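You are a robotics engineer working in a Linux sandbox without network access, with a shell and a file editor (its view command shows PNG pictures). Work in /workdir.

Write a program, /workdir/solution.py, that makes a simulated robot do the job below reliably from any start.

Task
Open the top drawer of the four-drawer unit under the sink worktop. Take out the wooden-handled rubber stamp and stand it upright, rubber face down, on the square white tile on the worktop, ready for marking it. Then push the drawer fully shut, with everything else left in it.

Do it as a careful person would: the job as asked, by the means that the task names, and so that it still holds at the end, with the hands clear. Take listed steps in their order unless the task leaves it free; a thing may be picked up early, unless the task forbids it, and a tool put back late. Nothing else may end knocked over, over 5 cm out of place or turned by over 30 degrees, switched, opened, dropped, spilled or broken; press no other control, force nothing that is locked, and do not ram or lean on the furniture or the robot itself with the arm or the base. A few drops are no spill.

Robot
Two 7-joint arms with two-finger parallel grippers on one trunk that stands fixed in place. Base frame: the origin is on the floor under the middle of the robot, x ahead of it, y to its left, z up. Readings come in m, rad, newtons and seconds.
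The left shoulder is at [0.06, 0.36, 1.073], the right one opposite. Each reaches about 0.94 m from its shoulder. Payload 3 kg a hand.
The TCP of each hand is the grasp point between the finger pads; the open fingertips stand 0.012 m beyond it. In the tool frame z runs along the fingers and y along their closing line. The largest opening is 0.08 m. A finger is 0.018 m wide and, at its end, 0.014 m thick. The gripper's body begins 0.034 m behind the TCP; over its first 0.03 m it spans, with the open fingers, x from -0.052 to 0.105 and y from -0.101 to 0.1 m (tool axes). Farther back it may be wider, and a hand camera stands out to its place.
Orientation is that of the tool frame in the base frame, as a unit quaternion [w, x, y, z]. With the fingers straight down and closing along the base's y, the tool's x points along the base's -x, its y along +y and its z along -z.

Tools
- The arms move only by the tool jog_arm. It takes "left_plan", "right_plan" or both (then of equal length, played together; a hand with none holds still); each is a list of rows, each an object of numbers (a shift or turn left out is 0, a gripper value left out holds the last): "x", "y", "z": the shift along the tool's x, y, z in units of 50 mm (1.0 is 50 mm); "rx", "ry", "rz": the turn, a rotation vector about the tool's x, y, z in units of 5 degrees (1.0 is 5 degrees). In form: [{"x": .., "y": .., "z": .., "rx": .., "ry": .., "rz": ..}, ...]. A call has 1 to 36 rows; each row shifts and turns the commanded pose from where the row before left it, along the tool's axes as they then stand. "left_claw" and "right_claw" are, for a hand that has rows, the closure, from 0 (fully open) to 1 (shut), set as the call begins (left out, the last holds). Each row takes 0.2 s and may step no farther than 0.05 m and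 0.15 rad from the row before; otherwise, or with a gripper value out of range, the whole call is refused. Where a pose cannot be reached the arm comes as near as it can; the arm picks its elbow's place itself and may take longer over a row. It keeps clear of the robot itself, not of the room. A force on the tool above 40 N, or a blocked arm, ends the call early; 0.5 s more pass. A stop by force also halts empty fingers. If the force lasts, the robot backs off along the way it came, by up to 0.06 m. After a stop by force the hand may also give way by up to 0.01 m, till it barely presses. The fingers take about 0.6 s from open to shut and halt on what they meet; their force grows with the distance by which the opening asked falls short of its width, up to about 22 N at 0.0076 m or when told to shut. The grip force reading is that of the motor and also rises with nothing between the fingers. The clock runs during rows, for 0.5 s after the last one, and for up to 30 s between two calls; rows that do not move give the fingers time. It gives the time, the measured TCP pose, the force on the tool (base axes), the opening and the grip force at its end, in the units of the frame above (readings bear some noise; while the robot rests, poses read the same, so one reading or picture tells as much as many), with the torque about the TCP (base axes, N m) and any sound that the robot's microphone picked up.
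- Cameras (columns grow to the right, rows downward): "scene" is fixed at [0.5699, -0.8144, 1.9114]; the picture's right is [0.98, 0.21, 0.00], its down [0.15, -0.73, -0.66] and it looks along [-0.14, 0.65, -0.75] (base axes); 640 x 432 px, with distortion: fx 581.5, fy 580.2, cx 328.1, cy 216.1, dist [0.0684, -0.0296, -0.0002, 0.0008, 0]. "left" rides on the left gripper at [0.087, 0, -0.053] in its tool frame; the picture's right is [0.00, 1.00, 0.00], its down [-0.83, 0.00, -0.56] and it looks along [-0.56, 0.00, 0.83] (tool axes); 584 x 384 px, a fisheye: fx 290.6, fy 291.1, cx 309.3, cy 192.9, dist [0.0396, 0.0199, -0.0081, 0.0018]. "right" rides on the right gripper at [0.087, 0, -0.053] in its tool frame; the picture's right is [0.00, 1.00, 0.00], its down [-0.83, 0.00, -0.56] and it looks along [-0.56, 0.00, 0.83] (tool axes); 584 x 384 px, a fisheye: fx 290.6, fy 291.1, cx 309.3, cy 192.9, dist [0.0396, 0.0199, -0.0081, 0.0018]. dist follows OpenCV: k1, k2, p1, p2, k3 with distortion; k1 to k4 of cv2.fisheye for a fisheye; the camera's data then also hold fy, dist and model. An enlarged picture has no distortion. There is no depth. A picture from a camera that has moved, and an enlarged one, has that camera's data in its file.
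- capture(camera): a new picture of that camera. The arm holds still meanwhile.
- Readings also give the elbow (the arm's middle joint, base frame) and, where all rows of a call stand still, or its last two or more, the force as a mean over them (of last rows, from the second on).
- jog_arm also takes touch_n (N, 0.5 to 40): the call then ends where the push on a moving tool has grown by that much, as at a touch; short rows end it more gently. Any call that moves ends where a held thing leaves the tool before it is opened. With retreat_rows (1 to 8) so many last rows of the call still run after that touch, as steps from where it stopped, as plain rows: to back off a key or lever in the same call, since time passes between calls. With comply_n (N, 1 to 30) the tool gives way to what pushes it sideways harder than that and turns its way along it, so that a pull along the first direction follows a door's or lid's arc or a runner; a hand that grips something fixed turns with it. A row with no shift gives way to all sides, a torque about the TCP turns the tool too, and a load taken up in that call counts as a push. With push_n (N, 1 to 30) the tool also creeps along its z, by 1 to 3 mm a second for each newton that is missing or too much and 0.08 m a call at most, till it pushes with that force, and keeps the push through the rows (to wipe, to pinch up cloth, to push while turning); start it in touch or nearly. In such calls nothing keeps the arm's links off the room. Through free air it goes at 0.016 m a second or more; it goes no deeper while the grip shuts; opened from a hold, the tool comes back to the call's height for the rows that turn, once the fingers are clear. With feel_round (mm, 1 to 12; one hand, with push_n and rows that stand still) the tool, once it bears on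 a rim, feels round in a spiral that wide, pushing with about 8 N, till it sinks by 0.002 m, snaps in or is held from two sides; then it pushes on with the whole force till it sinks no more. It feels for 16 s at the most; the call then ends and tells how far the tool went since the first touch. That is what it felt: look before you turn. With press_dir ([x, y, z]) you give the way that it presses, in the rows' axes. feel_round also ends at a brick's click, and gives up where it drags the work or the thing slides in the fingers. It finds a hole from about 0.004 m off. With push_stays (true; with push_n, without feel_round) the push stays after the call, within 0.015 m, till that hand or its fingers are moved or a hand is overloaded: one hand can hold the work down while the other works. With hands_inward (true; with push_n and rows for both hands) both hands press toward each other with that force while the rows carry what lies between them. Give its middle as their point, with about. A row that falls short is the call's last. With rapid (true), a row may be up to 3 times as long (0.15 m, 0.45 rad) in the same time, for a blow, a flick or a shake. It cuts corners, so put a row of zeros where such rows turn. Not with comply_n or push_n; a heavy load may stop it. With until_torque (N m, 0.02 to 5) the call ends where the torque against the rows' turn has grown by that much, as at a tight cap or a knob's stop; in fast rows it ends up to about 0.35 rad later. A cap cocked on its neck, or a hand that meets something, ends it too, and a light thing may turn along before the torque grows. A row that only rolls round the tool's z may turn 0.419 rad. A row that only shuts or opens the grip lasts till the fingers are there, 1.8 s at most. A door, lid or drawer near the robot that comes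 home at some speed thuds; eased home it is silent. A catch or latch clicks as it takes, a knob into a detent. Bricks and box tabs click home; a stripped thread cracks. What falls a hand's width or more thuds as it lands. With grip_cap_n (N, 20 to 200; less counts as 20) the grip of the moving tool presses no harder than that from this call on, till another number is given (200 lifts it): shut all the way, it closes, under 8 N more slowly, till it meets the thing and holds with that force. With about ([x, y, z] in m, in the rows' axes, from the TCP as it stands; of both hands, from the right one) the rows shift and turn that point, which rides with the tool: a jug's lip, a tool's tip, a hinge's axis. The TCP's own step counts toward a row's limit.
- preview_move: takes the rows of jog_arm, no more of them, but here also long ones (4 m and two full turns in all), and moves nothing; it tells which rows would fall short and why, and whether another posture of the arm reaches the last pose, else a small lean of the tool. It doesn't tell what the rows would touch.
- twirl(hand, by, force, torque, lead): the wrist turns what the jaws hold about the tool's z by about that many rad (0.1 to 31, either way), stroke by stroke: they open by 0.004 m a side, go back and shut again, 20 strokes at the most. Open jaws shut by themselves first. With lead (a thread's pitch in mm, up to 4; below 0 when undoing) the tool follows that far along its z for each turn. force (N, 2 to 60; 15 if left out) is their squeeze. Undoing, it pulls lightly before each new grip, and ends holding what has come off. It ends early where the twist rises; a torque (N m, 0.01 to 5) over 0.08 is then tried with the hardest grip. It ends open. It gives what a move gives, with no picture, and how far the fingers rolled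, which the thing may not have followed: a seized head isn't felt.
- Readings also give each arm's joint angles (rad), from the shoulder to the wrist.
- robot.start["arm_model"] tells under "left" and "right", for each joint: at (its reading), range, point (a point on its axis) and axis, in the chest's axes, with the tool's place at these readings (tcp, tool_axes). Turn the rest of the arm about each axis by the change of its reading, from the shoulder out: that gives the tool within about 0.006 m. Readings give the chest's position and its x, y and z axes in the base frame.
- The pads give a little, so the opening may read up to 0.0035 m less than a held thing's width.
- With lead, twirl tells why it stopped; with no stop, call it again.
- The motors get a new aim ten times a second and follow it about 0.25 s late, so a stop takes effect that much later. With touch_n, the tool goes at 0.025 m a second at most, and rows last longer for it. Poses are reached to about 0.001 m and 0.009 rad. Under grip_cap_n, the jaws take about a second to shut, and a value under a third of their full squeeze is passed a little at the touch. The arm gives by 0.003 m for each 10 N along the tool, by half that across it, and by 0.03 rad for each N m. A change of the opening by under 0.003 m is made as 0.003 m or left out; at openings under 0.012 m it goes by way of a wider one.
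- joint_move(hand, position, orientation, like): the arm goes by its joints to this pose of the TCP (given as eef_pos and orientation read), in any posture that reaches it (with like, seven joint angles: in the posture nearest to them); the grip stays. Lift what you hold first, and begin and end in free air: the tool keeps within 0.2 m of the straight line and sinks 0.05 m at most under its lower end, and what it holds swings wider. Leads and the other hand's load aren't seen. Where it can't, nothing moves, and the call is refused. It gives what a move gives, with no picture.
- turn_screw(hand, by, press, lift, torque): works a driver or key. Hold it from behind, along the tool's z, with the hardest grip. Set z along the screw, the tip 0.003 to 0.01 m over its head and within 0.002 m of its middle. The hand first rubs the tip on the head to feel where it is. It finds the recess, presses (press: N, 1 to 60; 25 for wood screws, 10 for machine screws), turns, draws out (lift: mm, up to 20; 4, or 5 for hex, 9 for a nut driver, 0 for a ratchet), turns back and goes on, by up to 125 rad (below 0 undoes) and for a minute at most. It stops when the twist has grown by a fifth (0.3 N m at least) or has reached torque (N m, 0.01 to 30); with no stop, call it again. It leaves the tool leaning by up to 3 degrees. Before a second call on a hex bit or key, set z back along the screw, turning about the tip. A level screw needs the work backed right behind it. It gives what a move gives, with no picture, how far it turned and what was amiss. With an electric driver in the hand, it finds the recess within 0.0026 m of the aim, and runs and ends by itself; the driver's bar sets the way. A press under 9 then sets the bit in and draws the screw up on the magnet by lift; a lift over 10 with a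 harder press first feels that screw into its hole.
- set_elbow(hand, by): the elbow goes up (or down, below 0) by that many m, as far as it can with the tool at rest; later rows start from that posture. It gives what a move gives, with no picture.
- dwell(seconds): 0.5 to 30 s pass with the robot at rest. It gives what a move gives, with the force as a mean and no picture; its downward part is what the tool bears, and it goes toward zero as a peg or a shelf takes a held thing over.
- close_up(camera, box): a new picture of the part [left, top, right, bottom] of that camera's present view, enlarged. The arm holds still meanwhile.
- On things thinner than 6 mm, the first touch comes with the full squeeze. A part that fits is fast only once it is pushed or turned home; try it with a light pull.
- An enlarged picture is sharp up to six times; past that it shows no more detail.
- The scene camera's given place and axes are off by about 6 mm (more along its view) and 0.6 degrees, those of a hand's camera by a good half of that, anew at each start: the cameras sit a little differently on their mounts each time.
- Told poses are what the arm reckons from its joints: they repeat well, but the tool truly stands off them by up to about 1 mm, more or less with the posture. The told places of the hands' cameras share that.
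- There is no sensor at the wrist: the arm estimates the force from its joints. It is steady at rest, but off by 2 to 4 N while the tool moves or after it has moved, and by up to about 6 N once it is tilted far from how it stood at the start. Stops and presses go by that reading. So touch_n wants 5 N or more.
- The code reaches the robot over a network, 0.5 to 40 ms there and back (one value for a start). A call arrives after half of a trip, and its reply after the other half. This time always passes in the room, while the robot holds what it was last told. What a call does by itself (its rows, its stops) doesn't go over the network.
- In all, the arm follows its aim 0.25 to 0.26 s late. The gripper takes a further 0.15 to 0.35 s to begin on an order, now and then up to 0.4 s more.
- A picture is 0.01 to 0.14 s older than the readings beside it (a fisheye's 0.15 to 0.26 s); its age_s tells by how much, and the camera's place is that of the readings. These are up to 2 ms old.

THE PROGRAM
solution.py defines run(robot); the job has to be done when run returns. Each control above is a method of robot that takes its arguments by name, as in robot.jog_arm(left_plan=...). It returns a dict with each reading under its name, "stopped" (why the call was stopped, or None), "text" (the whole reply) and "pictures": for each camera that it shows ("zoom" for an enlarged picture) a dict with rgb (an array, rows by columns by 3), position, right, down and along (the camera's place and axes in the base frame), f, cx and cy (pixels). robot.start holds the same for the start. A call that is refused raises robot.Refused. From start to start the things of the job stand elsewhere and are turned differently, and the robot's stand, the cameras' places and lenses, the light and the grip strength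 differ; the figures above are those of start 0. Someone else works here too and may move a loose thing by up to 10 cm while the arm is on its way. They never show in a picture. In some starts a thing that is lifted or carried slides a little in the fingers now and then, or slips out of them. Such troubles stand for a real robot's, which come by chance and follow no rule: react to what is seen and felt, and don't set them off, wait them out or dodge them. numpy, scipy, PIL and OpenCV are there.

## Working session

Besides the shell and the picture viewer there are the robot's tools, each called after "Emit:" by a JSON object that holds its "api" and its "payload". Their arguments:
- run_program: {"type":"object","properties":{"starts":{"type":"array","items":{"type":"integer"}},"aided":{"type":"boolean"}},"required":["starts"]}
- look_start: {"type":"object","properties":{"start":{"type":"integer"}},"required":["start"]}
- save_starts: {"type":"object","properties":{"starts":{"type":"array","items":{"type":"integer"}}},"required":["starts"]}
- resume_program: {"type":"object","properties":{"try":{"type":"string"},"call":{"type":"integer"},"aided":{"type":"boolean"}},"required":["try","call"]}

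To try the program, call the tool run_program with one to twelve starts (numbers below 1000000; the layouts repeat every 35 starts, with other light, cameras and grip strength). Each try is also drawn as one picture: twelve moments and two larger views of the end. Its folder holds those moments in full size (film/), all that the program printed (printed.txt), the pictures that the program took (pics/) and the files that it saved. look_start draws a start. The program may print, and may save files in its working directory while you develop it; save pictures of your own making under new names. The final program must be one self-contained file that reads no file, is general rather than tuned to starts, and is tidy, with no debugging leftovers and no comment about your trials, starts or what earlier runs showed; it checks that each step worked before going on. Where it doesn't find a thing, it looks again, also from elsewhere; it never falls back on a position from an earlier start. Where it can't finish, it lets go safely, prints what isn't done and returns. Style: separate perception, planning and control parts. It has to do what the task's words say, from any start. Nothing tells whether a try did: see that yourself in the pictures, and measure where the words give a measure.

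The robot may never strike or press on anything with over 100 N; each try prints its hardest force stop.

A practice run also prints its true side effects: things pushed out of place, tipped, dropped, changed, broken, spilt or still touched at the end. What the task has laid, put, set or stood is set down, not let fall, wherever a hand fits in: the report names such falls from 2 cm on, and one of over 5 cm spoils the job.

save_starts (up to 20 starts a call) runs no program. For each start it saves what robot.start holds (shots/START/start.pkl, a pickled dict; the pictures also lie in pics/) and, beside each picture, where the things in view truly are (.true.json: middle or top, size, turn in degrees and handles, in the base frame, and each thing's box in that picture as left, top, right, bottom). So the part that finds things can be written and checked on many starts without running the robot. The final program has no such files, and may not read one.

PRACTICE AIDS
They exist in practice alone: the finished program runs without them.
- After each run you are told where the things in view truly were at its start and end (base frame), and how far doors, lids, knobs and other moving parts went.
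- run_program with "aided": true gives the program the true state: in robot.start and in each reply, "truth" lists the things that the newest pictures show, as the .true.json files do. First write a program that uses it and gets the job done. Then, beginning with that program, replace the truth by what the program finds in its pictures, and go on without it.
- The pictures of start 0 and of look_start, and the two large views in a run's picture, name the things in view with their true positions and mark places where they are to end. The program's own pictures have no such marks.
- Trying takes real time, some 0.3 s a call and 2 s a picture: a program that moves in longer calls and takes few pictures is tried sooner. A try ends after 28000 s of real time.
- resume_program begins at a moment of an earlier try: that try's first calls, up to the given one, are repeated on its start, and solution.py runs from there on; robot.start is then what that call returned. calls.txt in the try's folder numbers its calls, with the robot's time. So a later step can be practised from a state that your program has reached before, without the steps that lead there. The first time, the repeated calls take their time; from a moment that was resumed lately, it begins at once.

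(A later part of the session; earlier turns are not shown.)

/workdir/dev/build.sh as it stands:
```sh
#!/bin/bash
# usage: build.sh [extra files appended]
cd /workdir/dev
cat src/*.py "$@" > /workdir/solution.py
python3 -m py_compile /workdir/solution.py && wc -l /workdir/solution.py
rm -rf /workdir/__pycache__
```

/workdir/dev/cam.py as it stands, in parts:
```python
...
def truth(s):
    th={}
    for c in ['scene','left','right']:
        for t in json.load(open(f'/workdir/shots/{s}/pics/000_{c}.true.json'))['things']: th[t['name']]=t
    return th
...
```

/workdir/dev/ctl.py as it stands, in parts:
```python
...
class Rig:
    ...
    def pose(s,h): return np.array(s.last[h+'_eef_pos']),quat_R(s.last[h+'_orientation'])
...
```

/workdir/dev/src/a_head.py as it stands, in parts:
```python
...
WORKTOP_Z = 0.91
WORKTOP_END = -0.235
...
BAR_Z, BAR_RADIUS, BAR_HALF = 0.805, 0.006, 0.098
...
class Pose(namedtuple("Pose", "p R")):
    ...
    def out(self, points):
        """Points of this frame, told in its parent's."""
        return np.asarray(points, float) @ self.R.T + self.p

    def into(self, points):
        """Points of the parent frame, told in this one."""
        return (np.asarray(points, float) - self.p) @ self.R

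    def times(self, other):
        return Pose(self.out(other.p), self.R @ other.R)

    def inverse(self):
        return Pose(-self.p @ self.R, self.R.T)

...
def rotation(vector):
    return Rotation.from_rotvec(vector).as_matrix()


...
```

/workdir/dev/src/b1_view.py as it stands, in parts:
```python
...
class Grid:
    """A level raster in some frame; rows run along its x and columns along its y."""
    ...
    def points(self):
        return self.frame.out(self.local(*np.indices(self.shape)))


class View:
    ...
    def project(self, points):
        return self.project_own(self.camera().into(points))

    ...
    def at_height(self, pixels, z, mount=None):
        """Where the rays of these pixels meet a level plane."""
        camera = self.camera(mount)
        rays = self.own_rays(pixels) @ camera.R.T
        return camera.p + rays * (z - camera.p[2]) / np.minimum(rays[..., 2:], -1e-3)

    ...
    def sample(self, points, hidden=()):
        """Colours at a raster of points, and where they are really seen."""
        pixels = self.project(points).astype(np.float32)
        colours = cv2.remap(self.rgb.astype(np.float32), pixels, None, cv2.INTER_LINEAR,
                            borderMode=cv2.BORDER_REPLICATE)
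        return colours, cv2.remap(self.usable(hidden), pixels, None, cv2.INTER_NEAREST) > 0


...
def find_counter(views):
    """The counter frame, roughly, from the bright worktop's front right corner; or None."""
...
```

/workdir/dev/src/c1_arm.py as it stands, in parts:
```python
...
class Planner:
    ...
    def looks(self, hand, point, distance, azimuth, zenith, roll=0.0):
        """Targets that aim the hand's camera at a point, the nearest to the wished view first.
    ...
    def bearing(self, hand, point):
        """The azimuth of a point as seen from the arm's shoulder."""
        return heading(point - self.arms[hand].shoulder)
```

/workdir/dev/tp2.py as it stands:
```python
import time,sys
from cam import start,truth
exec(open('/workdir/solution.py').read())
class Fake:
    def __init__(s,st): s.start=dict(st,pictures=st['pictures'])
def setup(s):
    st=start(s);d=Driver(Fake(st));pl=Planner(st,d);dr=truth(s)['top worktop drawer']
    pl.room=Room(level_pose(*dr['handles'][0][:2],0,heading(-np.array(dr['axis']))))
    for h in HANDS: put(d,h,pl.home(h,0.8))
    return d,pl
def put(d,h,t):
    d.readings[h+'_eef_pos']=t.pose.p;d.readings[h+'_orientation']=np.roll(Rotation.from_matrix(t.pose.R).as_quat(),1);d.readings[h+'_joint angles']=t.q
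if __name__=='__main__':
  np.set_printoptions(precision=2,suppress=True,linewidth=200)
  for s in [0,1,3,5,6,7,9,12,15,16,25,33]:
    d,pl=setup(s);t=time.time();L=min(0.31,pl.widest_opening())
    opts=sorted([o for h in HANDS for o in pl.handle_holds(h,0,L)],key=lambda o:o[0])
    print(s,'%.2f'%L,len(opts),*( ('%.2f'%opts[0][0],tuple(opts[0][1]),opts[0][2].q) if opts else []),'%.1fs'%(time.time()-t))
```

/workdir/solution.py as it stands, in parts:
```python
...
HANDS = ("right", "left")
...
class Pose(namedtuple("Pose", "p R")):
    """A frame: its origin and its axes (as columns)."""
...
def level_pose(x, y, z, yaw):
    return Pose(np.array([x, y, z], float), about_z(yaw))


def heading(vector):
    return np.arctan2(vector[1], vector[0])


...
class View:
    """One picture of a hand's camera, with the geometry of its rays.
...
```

Emit:
{"api": "resume_program", "payload": {"try": "010_start18", "call": 28}}

```text
start 18: the program ran to its end; ended at 95 s after 22 calls; force stops 0; side effects: sink u3 drawer4 is still touched; picture: runs/012_start18/film.png
truly, at the start (base frame, m): top worktop drawer middle [0.876, -0.086, 0.788], slid to 0.0 (shut 0.0, open 0.475); blank tile middle [0.926, -0.092, 0.913], turned -178.0 degrees; sponge middle [0.748, 0.07, 0.926]
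truly, at the end (base frame, m): top worktop drawer middle [0.876, -0.086, 0.788], slid to 0.0002 (shut 0.0, open 0.475); blank tile middle [0.926, -0.092, 0.913], turned -178.0 degrees; sponge middle [0.748, 0.07, 0.926]; second worktop drawer middle [0.876, -0.086, 0.643], slid to 0.0 (shut 0.0, open 0.475); storage jar middle [0.948, -0.25, 0.96], turned -90.0 degrees; third worktop drawer middle [0.876, -0.086, 0.497], slid to 0.0 (shut 0.0, open 0.475); storage jar lid middle [0.948, -0.25, 1.004], turned -90.0 degrees
truly, parts that move: top worktop drawer slides from 0 (shut) to 475 (open) mm: 0 at the start, 0 to 299.1 on the way, 0.2 at the end; water spray trigger turns from 0 (shut) to 20 (open) degrees: -0 at the start, -0 to -0 on the way, -0 at the end; second worktop drawer slides from 0 (shut) to 475 (open) mm: 0 at the start, 0 to 0 on the way, 0 at the end; third worktop drawer slides from 0 (shut) to 475 (open) mm: 0 at the start, 0 to 0 on the way, 0 at the end
start 47.4 [0.6271, -0.086, 0.8045] [0.48, 0.52, 0.521, 0.479] [1.5, -3.2, 0.0] [0.05, 0.14, -0.09] 0.0118 None
out 53.0 [0.327, -0.086, 0.8081] [0.264, 0.655, 0.657, 0.266] [0.9, 1.1, -28.5] [0.26, 0.03, -0.09] 0.0118 None
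[ 0.3279 -0.086   0.8072]
in 58.3 [0.6189, -0.0862, 0.8051] [0.477, 0.523, 0.521, 0.477] [8.0, 0.9, -20.2] [0.23, 0.38, -0.51] 0.0118 None
[ 0.615  -0.086   0.8052]
free 63.3 [0.6153, -0.0869, 0.8045] [0.478, 0.522, 0.52, 0.478] [2.7, -1.4, 2.7] [-0.08, 0.13, 0.03] 0.0417 None
held 64.7 [0.6113, -0.087, 0.805] [0.476, 0.519, 0.522, 0.48] [-0.4, 0.3, 3.1] [0.03, 0.03, 0.05] 0.0 stopped in row 3 (left hand): the held thing left the tool; the commanded pose is now the measured one
home 66.1 [0.6113, -0.087, 0.8052] [0.477, 0.52, 0.522, 0.479] [-2.2, 0.0, 3.6] [0.1, 0.11, -0.07] 0.0 stopped in row 4 (left hand): the force on the tool changed by as much as was asked; the commanded pose now lies on the row's line, as far along as the tool got
free 69.1 [0.6267, -0.0852, 0.8056] [0.48, 0.518, 0.52, 0.481] [1.4, -1.7, 2.1] [0.11, 0.15, 0.04] 0.0423 None
held 71.3 [0.6263, -0.0855, 0.8045] [0.48, 0.519, 0.52, 0.481] [-1.3, -0.2, -0.5] [0.19, 0.25, -0.01] 0.0118 None
out 76.9 [0.3319, -0.0854, 0.8088] [0.273, 0.654, 0.651, 0.272] [3.7, 1.0, 4.5] [0.12, -0.12, 0.28] 0.0118 None
[ 0.3279 -0.086   0.8072]
in 82.2 [0.6166, -0.0853, 0.8052] [0.483, 0.526, 0.515, 0.475] [12.5, -10.4, -13.2] [-0.04, 0.1, 0.44] 0.0118 None
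[ 0.615  -0.086   0.8052]
free 87.2 [0.6154, -0.0864, 0.8056] [0.481, 0.519, 0.518, 0.48] [0.5, -0.8, 2.8] [0.03, 0.06, -0.19] 0.0417 None
held 89.0 [0.6152, -0.0863, 0.8052] [0.48, 0.52, 0.518, 0.481] [0.9, -0.5, 2.7] [0.02, 0.07, -0.14] 0.0109 None
home 90.5 [0.6151, -0.0863, 0.8052] [0.48, 0.52, 0.518, 0.481] [-0.1, -0.7, 2.9] [-0.09, 0.09, -0.2] 0.0109 stopped in row 5 (left hand): the force on the tool changed by as much as was asked; the commanded pose now lies on the row's line, as far along as the tool got
free 93.5 [0.6271, -0.0854, 0.8052] [0.48, 0.52, 0.522, 0.475] [1.2, -1.0, 2.6] [0.05, -0.19, 0.03] 0.0417 None
held 95.0 [0.6271, -0.085, 0.8044] [0.479, 0.521, 0.522, 0.476] [0.8, -1.6, 2.8] [0.18, -0.12, 0.0] 0.0118 None
```

```bash
cd /workdir/dev
./build.sh; cat > lg.py <<'EOF'
import pickle,glob,time,sys
from cam import start,truth
exec(open('/workdir/solution.py').read())
np.set_printoptions(precision=4,suppress=True,linewidth=200)
LOGS={int(p.split('start')[1].split('/')[0]):p for p in sorted(glob.glob('/workdir/runs/008_*/log.pkl')+glob.glob('/workdir/runs/010_*/log.pkl'))}
def load(s):
    log=pickle.load(open(LOGS[s] if s in LOGS else s,'rb'));mounts={h:np.zeros(6) for h in HANDS}
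    def un(v):
        if isinstance(v,list): return [un(x) for x in v]
        if isinstance(v,dict) and 'told' in v:
            w=View.__new__(View);w.__dict__.update(v);w.told=Pose(*v['told']);w.tool=Pose(*v['tool']);w.mount=mounts[v['hand']];return w
        return v
    log={k:un(v) for k,v in log.items()};log['mounts']=mounts
    if s in LOGS:
        dr=truth(s)['top worktop drawer'];log['counter']=level_pose(*dr['handles'][0][:2],0,heading(-np.array(dr['axis'])))
        log['T']={t['name']:t for t in log['truth']}
    return log
def mont(ims,cols,w,out):
    ims=[np.clip(i,0,255).astype(np.uint8) for i in ims];ims=[cv2.cvtColor(i,cv2.COLOR_GRAY2RGB) if i.ndim==2 else i for i in ims]
    ims=[cv2.resize(i,(w,int(round(i.shape[0]*w/i.shape[1]))),interpolation=cv2.INTER_AREA if i.shape[1]>w else cv2.INTER_LINEAR) for i in ims]
    h=max(i.shape[0] for i in ims);rows=-(-len(ims)//cols);M=np.zeros((rows*h,cols*w,3),np.uint8)
    for k,i in enumerate(ims): M[k//cols*h:k//cols*h+i.shape[0],k%cols*w:k%cols*w+w]=i
    cv2.imwrite(out,M[...,::-1])
EOF
cat > t4.py <<'EOF'
from lg import *
ims=[]
for s in (0,16,5,12): ims+=[v.rgb for v in load(s)['survey']]
mont(ims,6,290,'/tmp/m.png')
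EOF
python3 t4.py
```

```text
716 /workdir/solution.py
```

View /tmp/m.png

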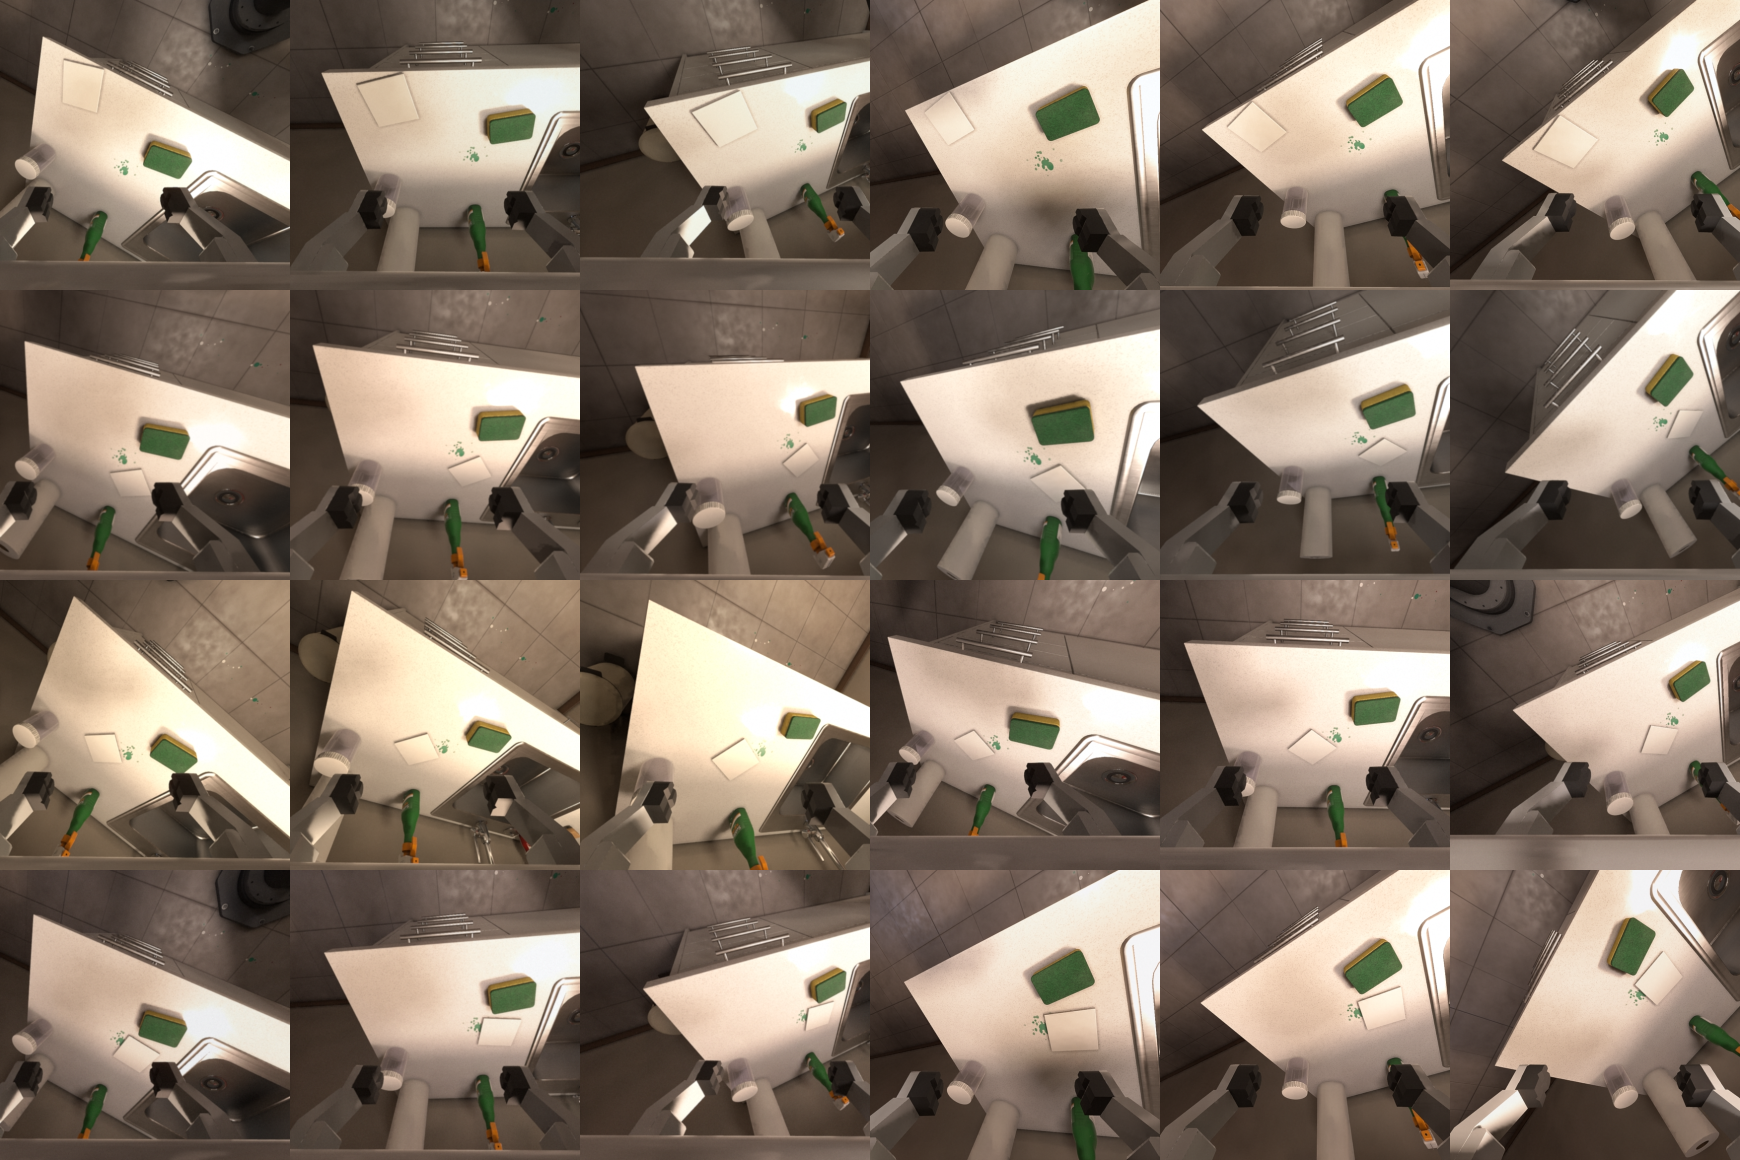

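```bash
cd /workdir/dev && cat > src/b2_counter.py <<'EOF'
def peak_at(profiles):
    """Where each row peaks, to a fraction of a cell, and how high."""
    rows = np.arange(len(profiles))
    index = profiles[:, 1:-1].argmax(1) + 1
    before, top, after = (profiles[rows, index + k] for k in (-1, 0, 1))
    return index + np.clip((after - before) / np.maximum(2 * (2 * top - before - after), 1e-6), -1, 1), top


def edge_pixels(view, first, last, outward, reach):
    """Pixels where the brightness drops most, going outward across a line between two points."""
    line = np.linspace(first, last, int(np.linalg.norm(last - first) / 0.002))
    offsets = np.arange(-reach, reach, 0.0005)
    colours, seen = view.sample(line[:, None] + offsets[:, None] * outward)
    grey = ndimage.gaussian_filter(colours.mean(2), (1.5, 2.0))
    index, drop = peak_at(-np.gradient(grey, axis=1))
    found = line + np.interp(index, np.arange(len(offsets)), offsets)[:, None] * outward
    return view.project(found[seen.all(1) & (drop > 2.5)][::4])


def refine_counter(views, counter):
    """Fit the counter frame and the cameras' mounts to the worktop's front and right edges.

    The mounts are changed in place. Tells the frame, or None if the edges do not fit.
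    """
    mounts = list({id(view.mount): view.mount for view in views}.values())
    spread = np.tile([0.004] * 3 + [0.006] * 3, len(mounts))
    corner = np.array([0.0, WORKTOP_END, WORKTOP_Z])
    edges = ((0, corner + [0.0, 0.015, 0.0], corner + [0.0, 0.8, 0.0]),
             (1, corner + [0.015, 0.0, 0.0], corner + [0.45, 0.0, 0.0]))

    def apply(values):
        for mount, part in zip(mounts, values[3:].reshape(-1, 6)):
            mount[:] = part
        return level_pose(values[0], values[1], 0.0, values[2])

    def offsets(values, found):
        frame = apply(values)
        return [frame.into(view.at_height(pixels, WORKTOP_Z))[:, axis] - corner[axis]
                for view, axis, pixels in found]

    def residuals(values, found, scale):
        damped = [scale * np.arcsinh(np.tanh(part / scale / 2) * 2) / (0.0006 * np.sqrt(len(part) / 2))
                  for part in offsets(values, found)]
        return np.concatenate([*damped, values[3:] / spread])

    values = np.r_[counter.p[:2], heading(counter.R[:, 0]), np.concatenate(mounts)]
    for reach, scale in ((0.04, 0.02), (0.015, 0.004), (0.005, 0.0012)):
        frame = apply(values)
        found = [(view, axis, edge_pixels(view, *frame.out([first, last]), -frame.R[:, axis], reach))
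                 for view in views for axis, first, last in edges]
        found = [entry for entry in found if len(entry[2]) >= 8]
        if len({entry[1] for entry in found}) < 2:
            return None
        values = optimize.least_squares(residuals, values, args=(found, scale), x_scale=0.005, max_nfev=12).x
    fitting = [np.mean(np.abs(part) < 0.002) > 0.6 for part in offsets(values, found)]
    DBG.append([np.median(np.abs(part))*1000 for part in offsets(values, found)])
    return apply(values) if sum(fitting) >= 1.5 * len(views) else None

DBG=[]
EOF
./build.sh; cat > t5.py <<'EOF'
from lg import *
def err(c,T):
    if c is None: return 'None'
    e=T.inverse().times(c);return '%5.1f %5.1f %6.2f'%(e.p[0]*1000,e.p[1]*1000,np.degrees(heading(e.R[:,0])))
for s in LOGS:
    log=load(s);T=log['counter'];t=time.time()
    c=find_counter(log['start']+log['over']);t1=time.time()
    c2=refine_counter(log['survey'],c);t2=time.time()
    print(s,err(c,T),'|',err(c2,T),'|',*[np.round(m*1000,1) for m in log['mounts'].values()],'%.1f %.1f'%(t1-t,t2-t1),np.round(DBG[-1],1).max(),len(DBG[-1]))
EOF
python3 t5.py
```

```text
775 /workdir/solution.py
0  -6.0   5.9  -0.00 |  -0.7   2.9  -0.36 | [-2.1  0.8 -2.9 -5.1 -5.5  2.1] [-0.7 -1.6  3.  -0.8 -2.4 -0.8] 0.5 0.3 1.0 12
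9 -10.2   2.1  -1.50 |   0.6   2.6   0.25 | [  0.2   0.6  -1.2   0.   -5.5 -10.4] [-3.   4.   1.7 -2.5  5.7 -0.2] 0.5 0.3 2.0 12
12  -6.0   2.3  -0.00 |   1.7  -0.3  -0.24 | [ 2.   1.  -3.6  5.5 -1.9 -2.4] [-0.4  2.4  4.  -1.9 -0.3  4.1] 0.5 0.4 4.5 12
15  -8.2   0.1  -0.00 |  -1.2   1.9   0.11 | [ 3.   0.4 -0.3 -3.   3.8 -1.3] [-0.8 -0.8  0.9 -2.1 -2.8  5.4] 0.5 0.3 1.0 12
16  -6.0  -7.0   0.00 |   2.6  -1.0   0.06 | [-0.8  5.  -1.2 -3.2  2.2  2.2] [ 1.8  4.6  1.4  5.2 12.5  0.7] 0.5 0.3 0.7 12
18  -6.0  -3.0   0.00 |  -1.6   2.1  -0.15 | [-0.6  0.6 -1.8  2.1  2.3  5.6] [-0.8  2.2  2.5  1.9  0.8  0.6] 0.5 0.3 1.1 12
3  -8.0   5.0   0.00 |   1.4  -1.5  -0.00 | [-1.3  5.2  1.4 -4.9 -4.7  0.7] [-2.5  0.2 -1.2  0.3  2.7 -1.4] 0.4 0.3 1.7 12
5  -7.2  -3.0   0.00 |  -2.9   2.3  -0.15 | [ 1.3 -3.4  3.8  6.4 -0.  -5. ] [ 0.8  2.3 -3.5 -2.5  1.2  0.4] 0.5 0.3 0.4 12
6  -2.2 -10.5   1.50 |   0.8  -0.1   0.07 | [-0.7  2.4 -4.1  1.  -1.3  0.2] [-2.4  0.3  4.6  0.9 -0.8  1.8] 0.4 0.3 2.5 12
7 -10.0  -3.0   0.00 |  -2.2  -1.6   0.13 | [ 0.7  0.1  6.  -1.1 -6.8 -1.2] [ 0.6 -2.6 -5.3 -2.7  1.8 -1.4] 0.5 0.3 0.9 12
```

```bash
cd /workdir/dev && cat > t6.py <<'EOF'
from lg import *
for s in (0,5,16,7):
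    log=load(s);T=log['counter']
    for v in log['survey']:
        c=T.inverse().times(v.told);print(v.hand[0],np.round(c.p,2),'along',np.round(c.R[:,2],2),'right yaw %.0f'%np.degrees(heading(c.R[:,0])),'f %.0f'%v.focal[0])
    print()
log=load(5);c=refine_counter(log['survey'],log['counter']);ims=[]
for v in log['survey']:
    g=Grid(c,(-0.06,0.48),(-0.3,0.32),WORKTOP_Z,0.001);col,seen=v.sample(g.points());ims.append(col*(0.4+0.6*seen[...,None]))
mont(ims,3,560,'/tmp/m.png')
EOF
python3 t6.py
```

```text
r [-0.06  0.03  1.26] along [ 0.56 -0.07 -0.83] right yaw 112 f 300
r [-0.07  0.01  1.24] along [ 0.61 -0.01 -0.8 ] right yaw 89 f 327
r [-0.1  -0.11  1.2 ] along [ 0.66  0.27 -0.7 ] right yaw 86 f 293
l [0.03 0.19 1.26] along [ 0.35 -0.44 -0.83] right yaw 68 f 347
l [-0.04  0.12  1.24] along [ 0.53 -0.29 -0.8 ] right yaw 62 f 320
l [-0.06  0.02  1.26] along [ 0.56 -0.05 -0.82] right yaw 55 f 305

r [-0.06 -0.02  1.26] along [ 0.56  0.06 -0.83] right yaw 126 f 309
r [-0.04 -0.12  1.24] along [ 0.53  0.29 -0.8 ] right yaw 119 f 324
r [ 0.03 -0.19  1.26] along [ 0.35  0.44 -0.82] right yaw 112 f 337
l [-0.1   0.11  1.2 ] along [ 0.67 -0.25 -0.69] right yaw 95 f 298
l [-0.07 -0.01  1.24] along [ 0.61  0.02 -0.79] right yaw 92 f 329
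l [-0.06 -0.03  1.26] along [ 0.56  0.08 -0.82] right yaw 68 f 295

r [-0.05  0.07  1.26] along [ 0.54 -0.16 -0.82] right yaw 103 f 296
r [-0.07 -0.03  1.24] along [ 0.6   0.07 -0.8 ] right yaw 97 f 327
r [-0.03 -0.12  1.26] along [ 0.49  0.28 -0.82] right yaw 90 f 305
l [-0.05  0.19  1.2 ] along [ 0.54 -0.47 -0.7 ] right yaw 74 f 335
l [-0.12  0.1   1.19] along [ 0.72 -0.23 -0.66] right yaw 72 f 316
l [-0.11  0.06  1.2 ] along [ 0.7  -0.15 -0.69] right yaw 52 f 305

r [-0.05  0.05  1.26] along [ 0.55 -0.11 -0.83] right yaw 108 f 297
r [-0.07 -0.05  1.24] along [ 0.59  0.12 -0.8 ] right yaw 102 f 323
r [-0.02 -0.13  1.26] along [ 0.47  0.32 -0.82] right yaw 95 f 316
l [-0.    0.15  1.26] along [ 0.43 -0.36 -0.83] right yaw 79 f 357
l [-0.06  0.08  1.24] along [ 0.58 -0.18 -0.8 ] right yaw 73 f 311
l [-0.05  0.05  1.26] along [ 0.55 -0.12 -0.83] right yaw 49 f 312
```

View /tmp/m.png

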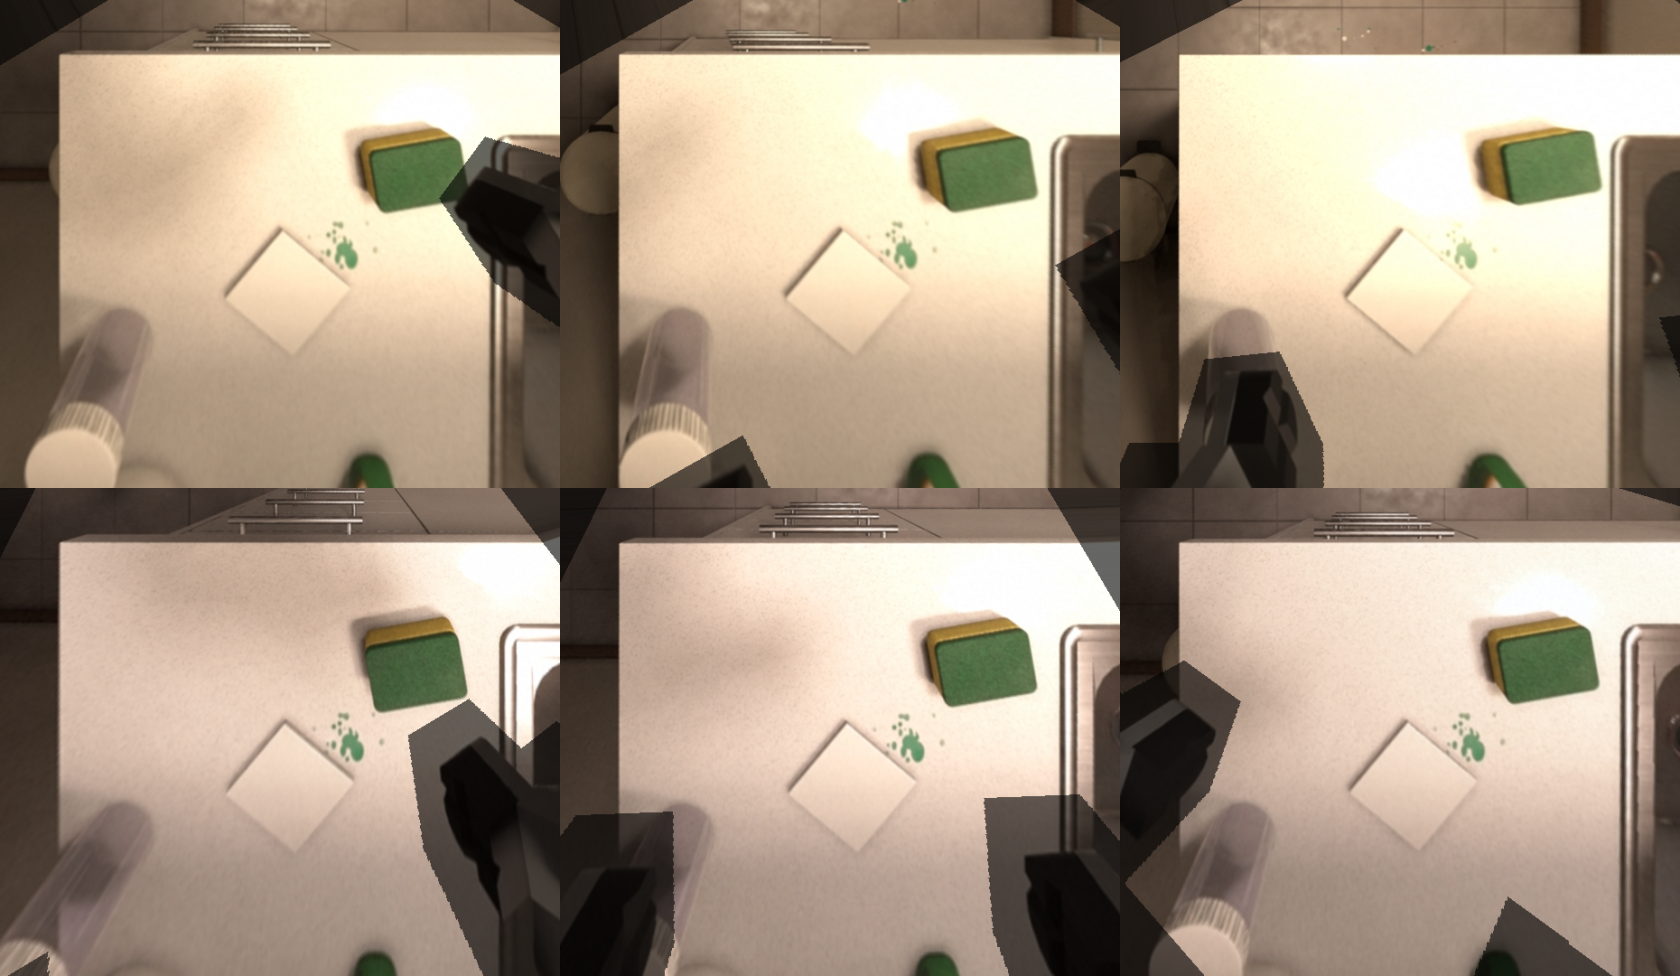

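```bash
cd /workdir/dev && cat > t7.py <<'EOF'
from tp2 import *
np.set_printoptions(precision=1,suppress=True,linewidth=200)
def sim(d,pl,aim,wishes):
    C=pl.room.counter;mid=C.out(aim);cams=[];ys=[]
    for k,h in enumerate(HANDS):
        az=(pl.bearing(h,mid)+heading(C.R[:,0]))/2
        for dist,a,z,r in wishes:
            t=next(pl.looks(h,mid,dist,az+a,z,r));cams.append((k,t.pose.times(d.camera_on_tool[h])));ys.append(np.degrees(heading(C.R.T@cams[-1][1].R[:,0])))
    corner=np.array([0,WORKTOP_END,WORKTOP_Z]);obs=[]
    for k,c in cams:
        for ax,a,b in((0,[0,.015,0],[0,.8,0]),(1,[.015,0,0],[.27,0,0])):
            P=C.out(np.linspace(corner+a,corner+b,60));l=c.into(P);ok=(np.abs(l[:,:2]/l[:,2:]).max(1)<0.9)&(l[:,2]>0)
            if ok.sum()>8: obs.append((k,c,ax,l[ok]))
    def hit(c,m,l,z):
        c=c.times(Pose(m[:3],rotation(m[3:])));r=l@c.R.T;return c.p+r*(z-c.p[2])/r[:,2:]
    def res(v):
        F=level_pose(C.p[0]+v[0],C.p[1]+v[1],0,heading(C.R[:,0])+v[2])
        return np.concatenate([(F.into(hit(c,v[3+6*k:9+6*k],l,WORKTOP_Z))[:,ax]-corner[ax])/(0.0006*np.sqrt(len(l)/2)) for k,c,ax,l in obs]+[v[3:]/np.tile([.0035]*3+[.005]*3,2)])
    J=optimize.approx_fprime(np.zeros(15),res,1e-7);S=np.linalg.inv(J.T@J)
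    c=Pose(np.array([0,0,.3]),rotation([0,-0.3,0])@np.array([[0,1,0],[1,0,0],[0,0,-1.]]))
    G=optimize.approx_fprime(np.zeros(6),lambda m:hit(c,m,np.array([[0,0,1.]]),0)[0,:2],1e-7)
    return np.r_[np.sqrt(np.diag(S))[:2],[np.sqrt(np.trace(G@S[3+6*k:9+6*k,3+6*k:9+6*k]@G.T)) for k in(0,1)]]*1000,np.round(ys)
sets={'old':([.18,0,.91],[(.42,-.4,.6,-.6),(.42,0,.65,0),(.42,.4,.6,.6)]),
'flip':([.15,-.03,.91],[(.42,-.6,.55,.5),(.42,0,.65,0),(.42,.6,.55,-.5)]),
'big':([.15,-.03,.91],[(.38,-.7,.45,.9),(.45,0,.6,0),(.38,.7,.45,-.9)]),
'big2':([.15,-.03,.91],[(.38,-1.0,.45,.5),(.45,0,.6,0),(.38,1.0,.45,-.5)]),}
for s in (3,9,5,0):
    d,pl=setup(s)
    for n,(aim,w) in sets.items(): print(s,n,*sim(d,pl,aim,w))
EOF
time python3 t7.py
```

```text
3 old [1.3 2.  1.8 1. ] [100.  93.  86.  71.  69.  32.]
3 flip [0.9 1.4 0.8 0.7] [ 33.  92. 151.  11.  67. 106.]
3 big [0.9 1.4 0.7 0.6] [   3.   92. -179.  -18.   67.  135.]
3 big2 [0.9 1.3 0.7 0.7] [  8.  92. 175. -10.  67. 110.]
9 old [1.3 1.6 1.3 1.1] [ 94. 103.  83.  83.  81.  61.]
9 flip [0.9 1.4 0.7 0.7] [ 46. 102. 158.  24.  80. 136.]
9 big [0.9 1.3 0.6 0.6] [  17.  102. -173.   -5.   80.  165.]
9 big2 [0.9 1.2 0.6 0.6] [ 42. 102. 179.   3.  80. 140.]
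5 old [1.9 1.6 2.3 1.6] [125. 119. 112.  95.  92.  68.]
5 flip [1.6 0.5 0.8 0.8] [ 60. 119. 179.  32.  91. 151.]
5 big [1.5 0.4 0.7 0.7] [  48.  119. -152.    3.   91.  180.]
5 big2 [1.4 0.4 0.7 0.7] [  53.  119. -157.    8.   91.  172.]
0 old [1.4 1.9 1.4 1.6] [112.  89.  86.  68.  62.  55.]
0 flip [0.5 1.6 0.8 0.8] [ 28.  88. 147.   1.  60. 119.]
0 big [0.5 1.5 0.7 0.7] [ -1.  88. 176. -29.  60. 132.]
0 big2 [0.4 1.5 0.7 0.7] [  7.  88. 168. -24.  60. 126.]
real	0m14.164s
user	0m14.171s
sys	0m0.078s
```

```bash
cd /workdir/dev && cat > t8.py <<'EOF'
from lg import *
ims=[]
for s in (0,16,5,6,9,3):
    log=load(s);c=refine_counter(log['survey'],log['counter'])
    ims+=[log[k].rgb for k in('bar0','bar1','drawer')]
mont(ims,6,290,'/tmp/m.png')
EOF
python3 t8.py
```

```text
(no output)
```

View /tmp/m.png

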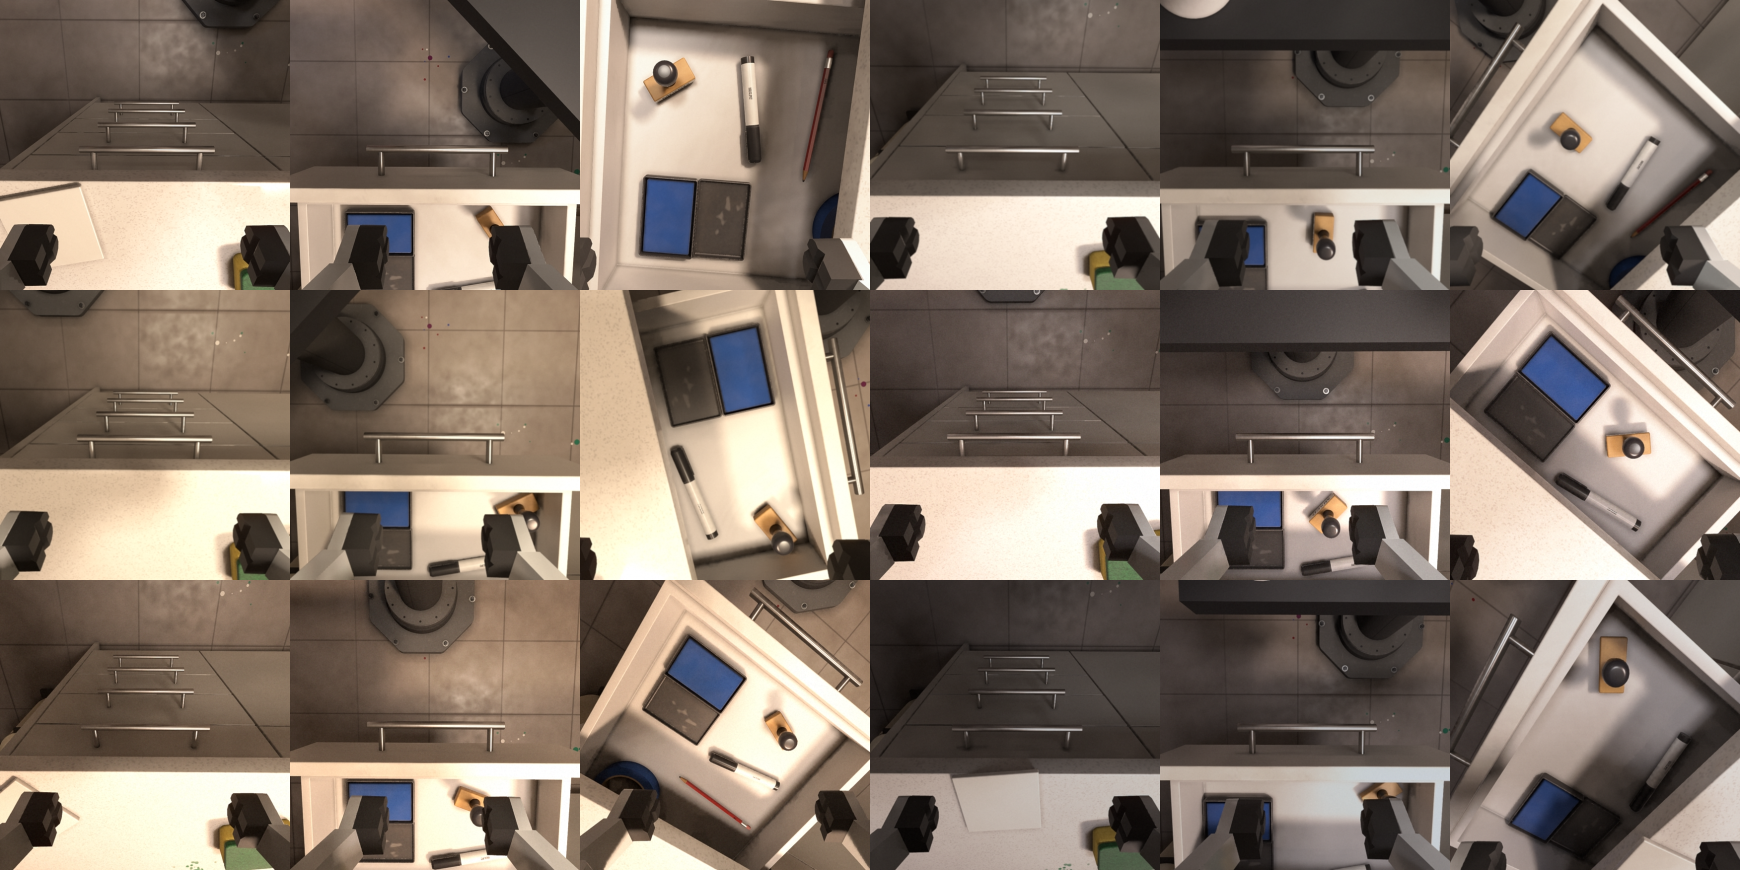

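```bash
cd /workdir/dev && cat > t8.py <<'EOF'
from lg import *
ims=[]
for s in (0,16,5,6,9,3,15,18):
    log=load(s);c=refine_counter(log['survey'],log['counter'])
    for k,o in(('bar0',0),('bar1',log['T']['top worktop drawer']['now'])):
        g=Grid(c,(-o-0.04,-o+0.04),(-0.14,0.14),BAR_Z,0.0005);col,seen=log[k].sample(g.points());col=col*1.5
        col[80,:20]=(0,255,0);col[80,-20:]=(0,255,0);ims.append(col)
mont(ims,2,560,'/tmp/m.png')
EOF
python3 t8.py
```

```text
(no output)
```

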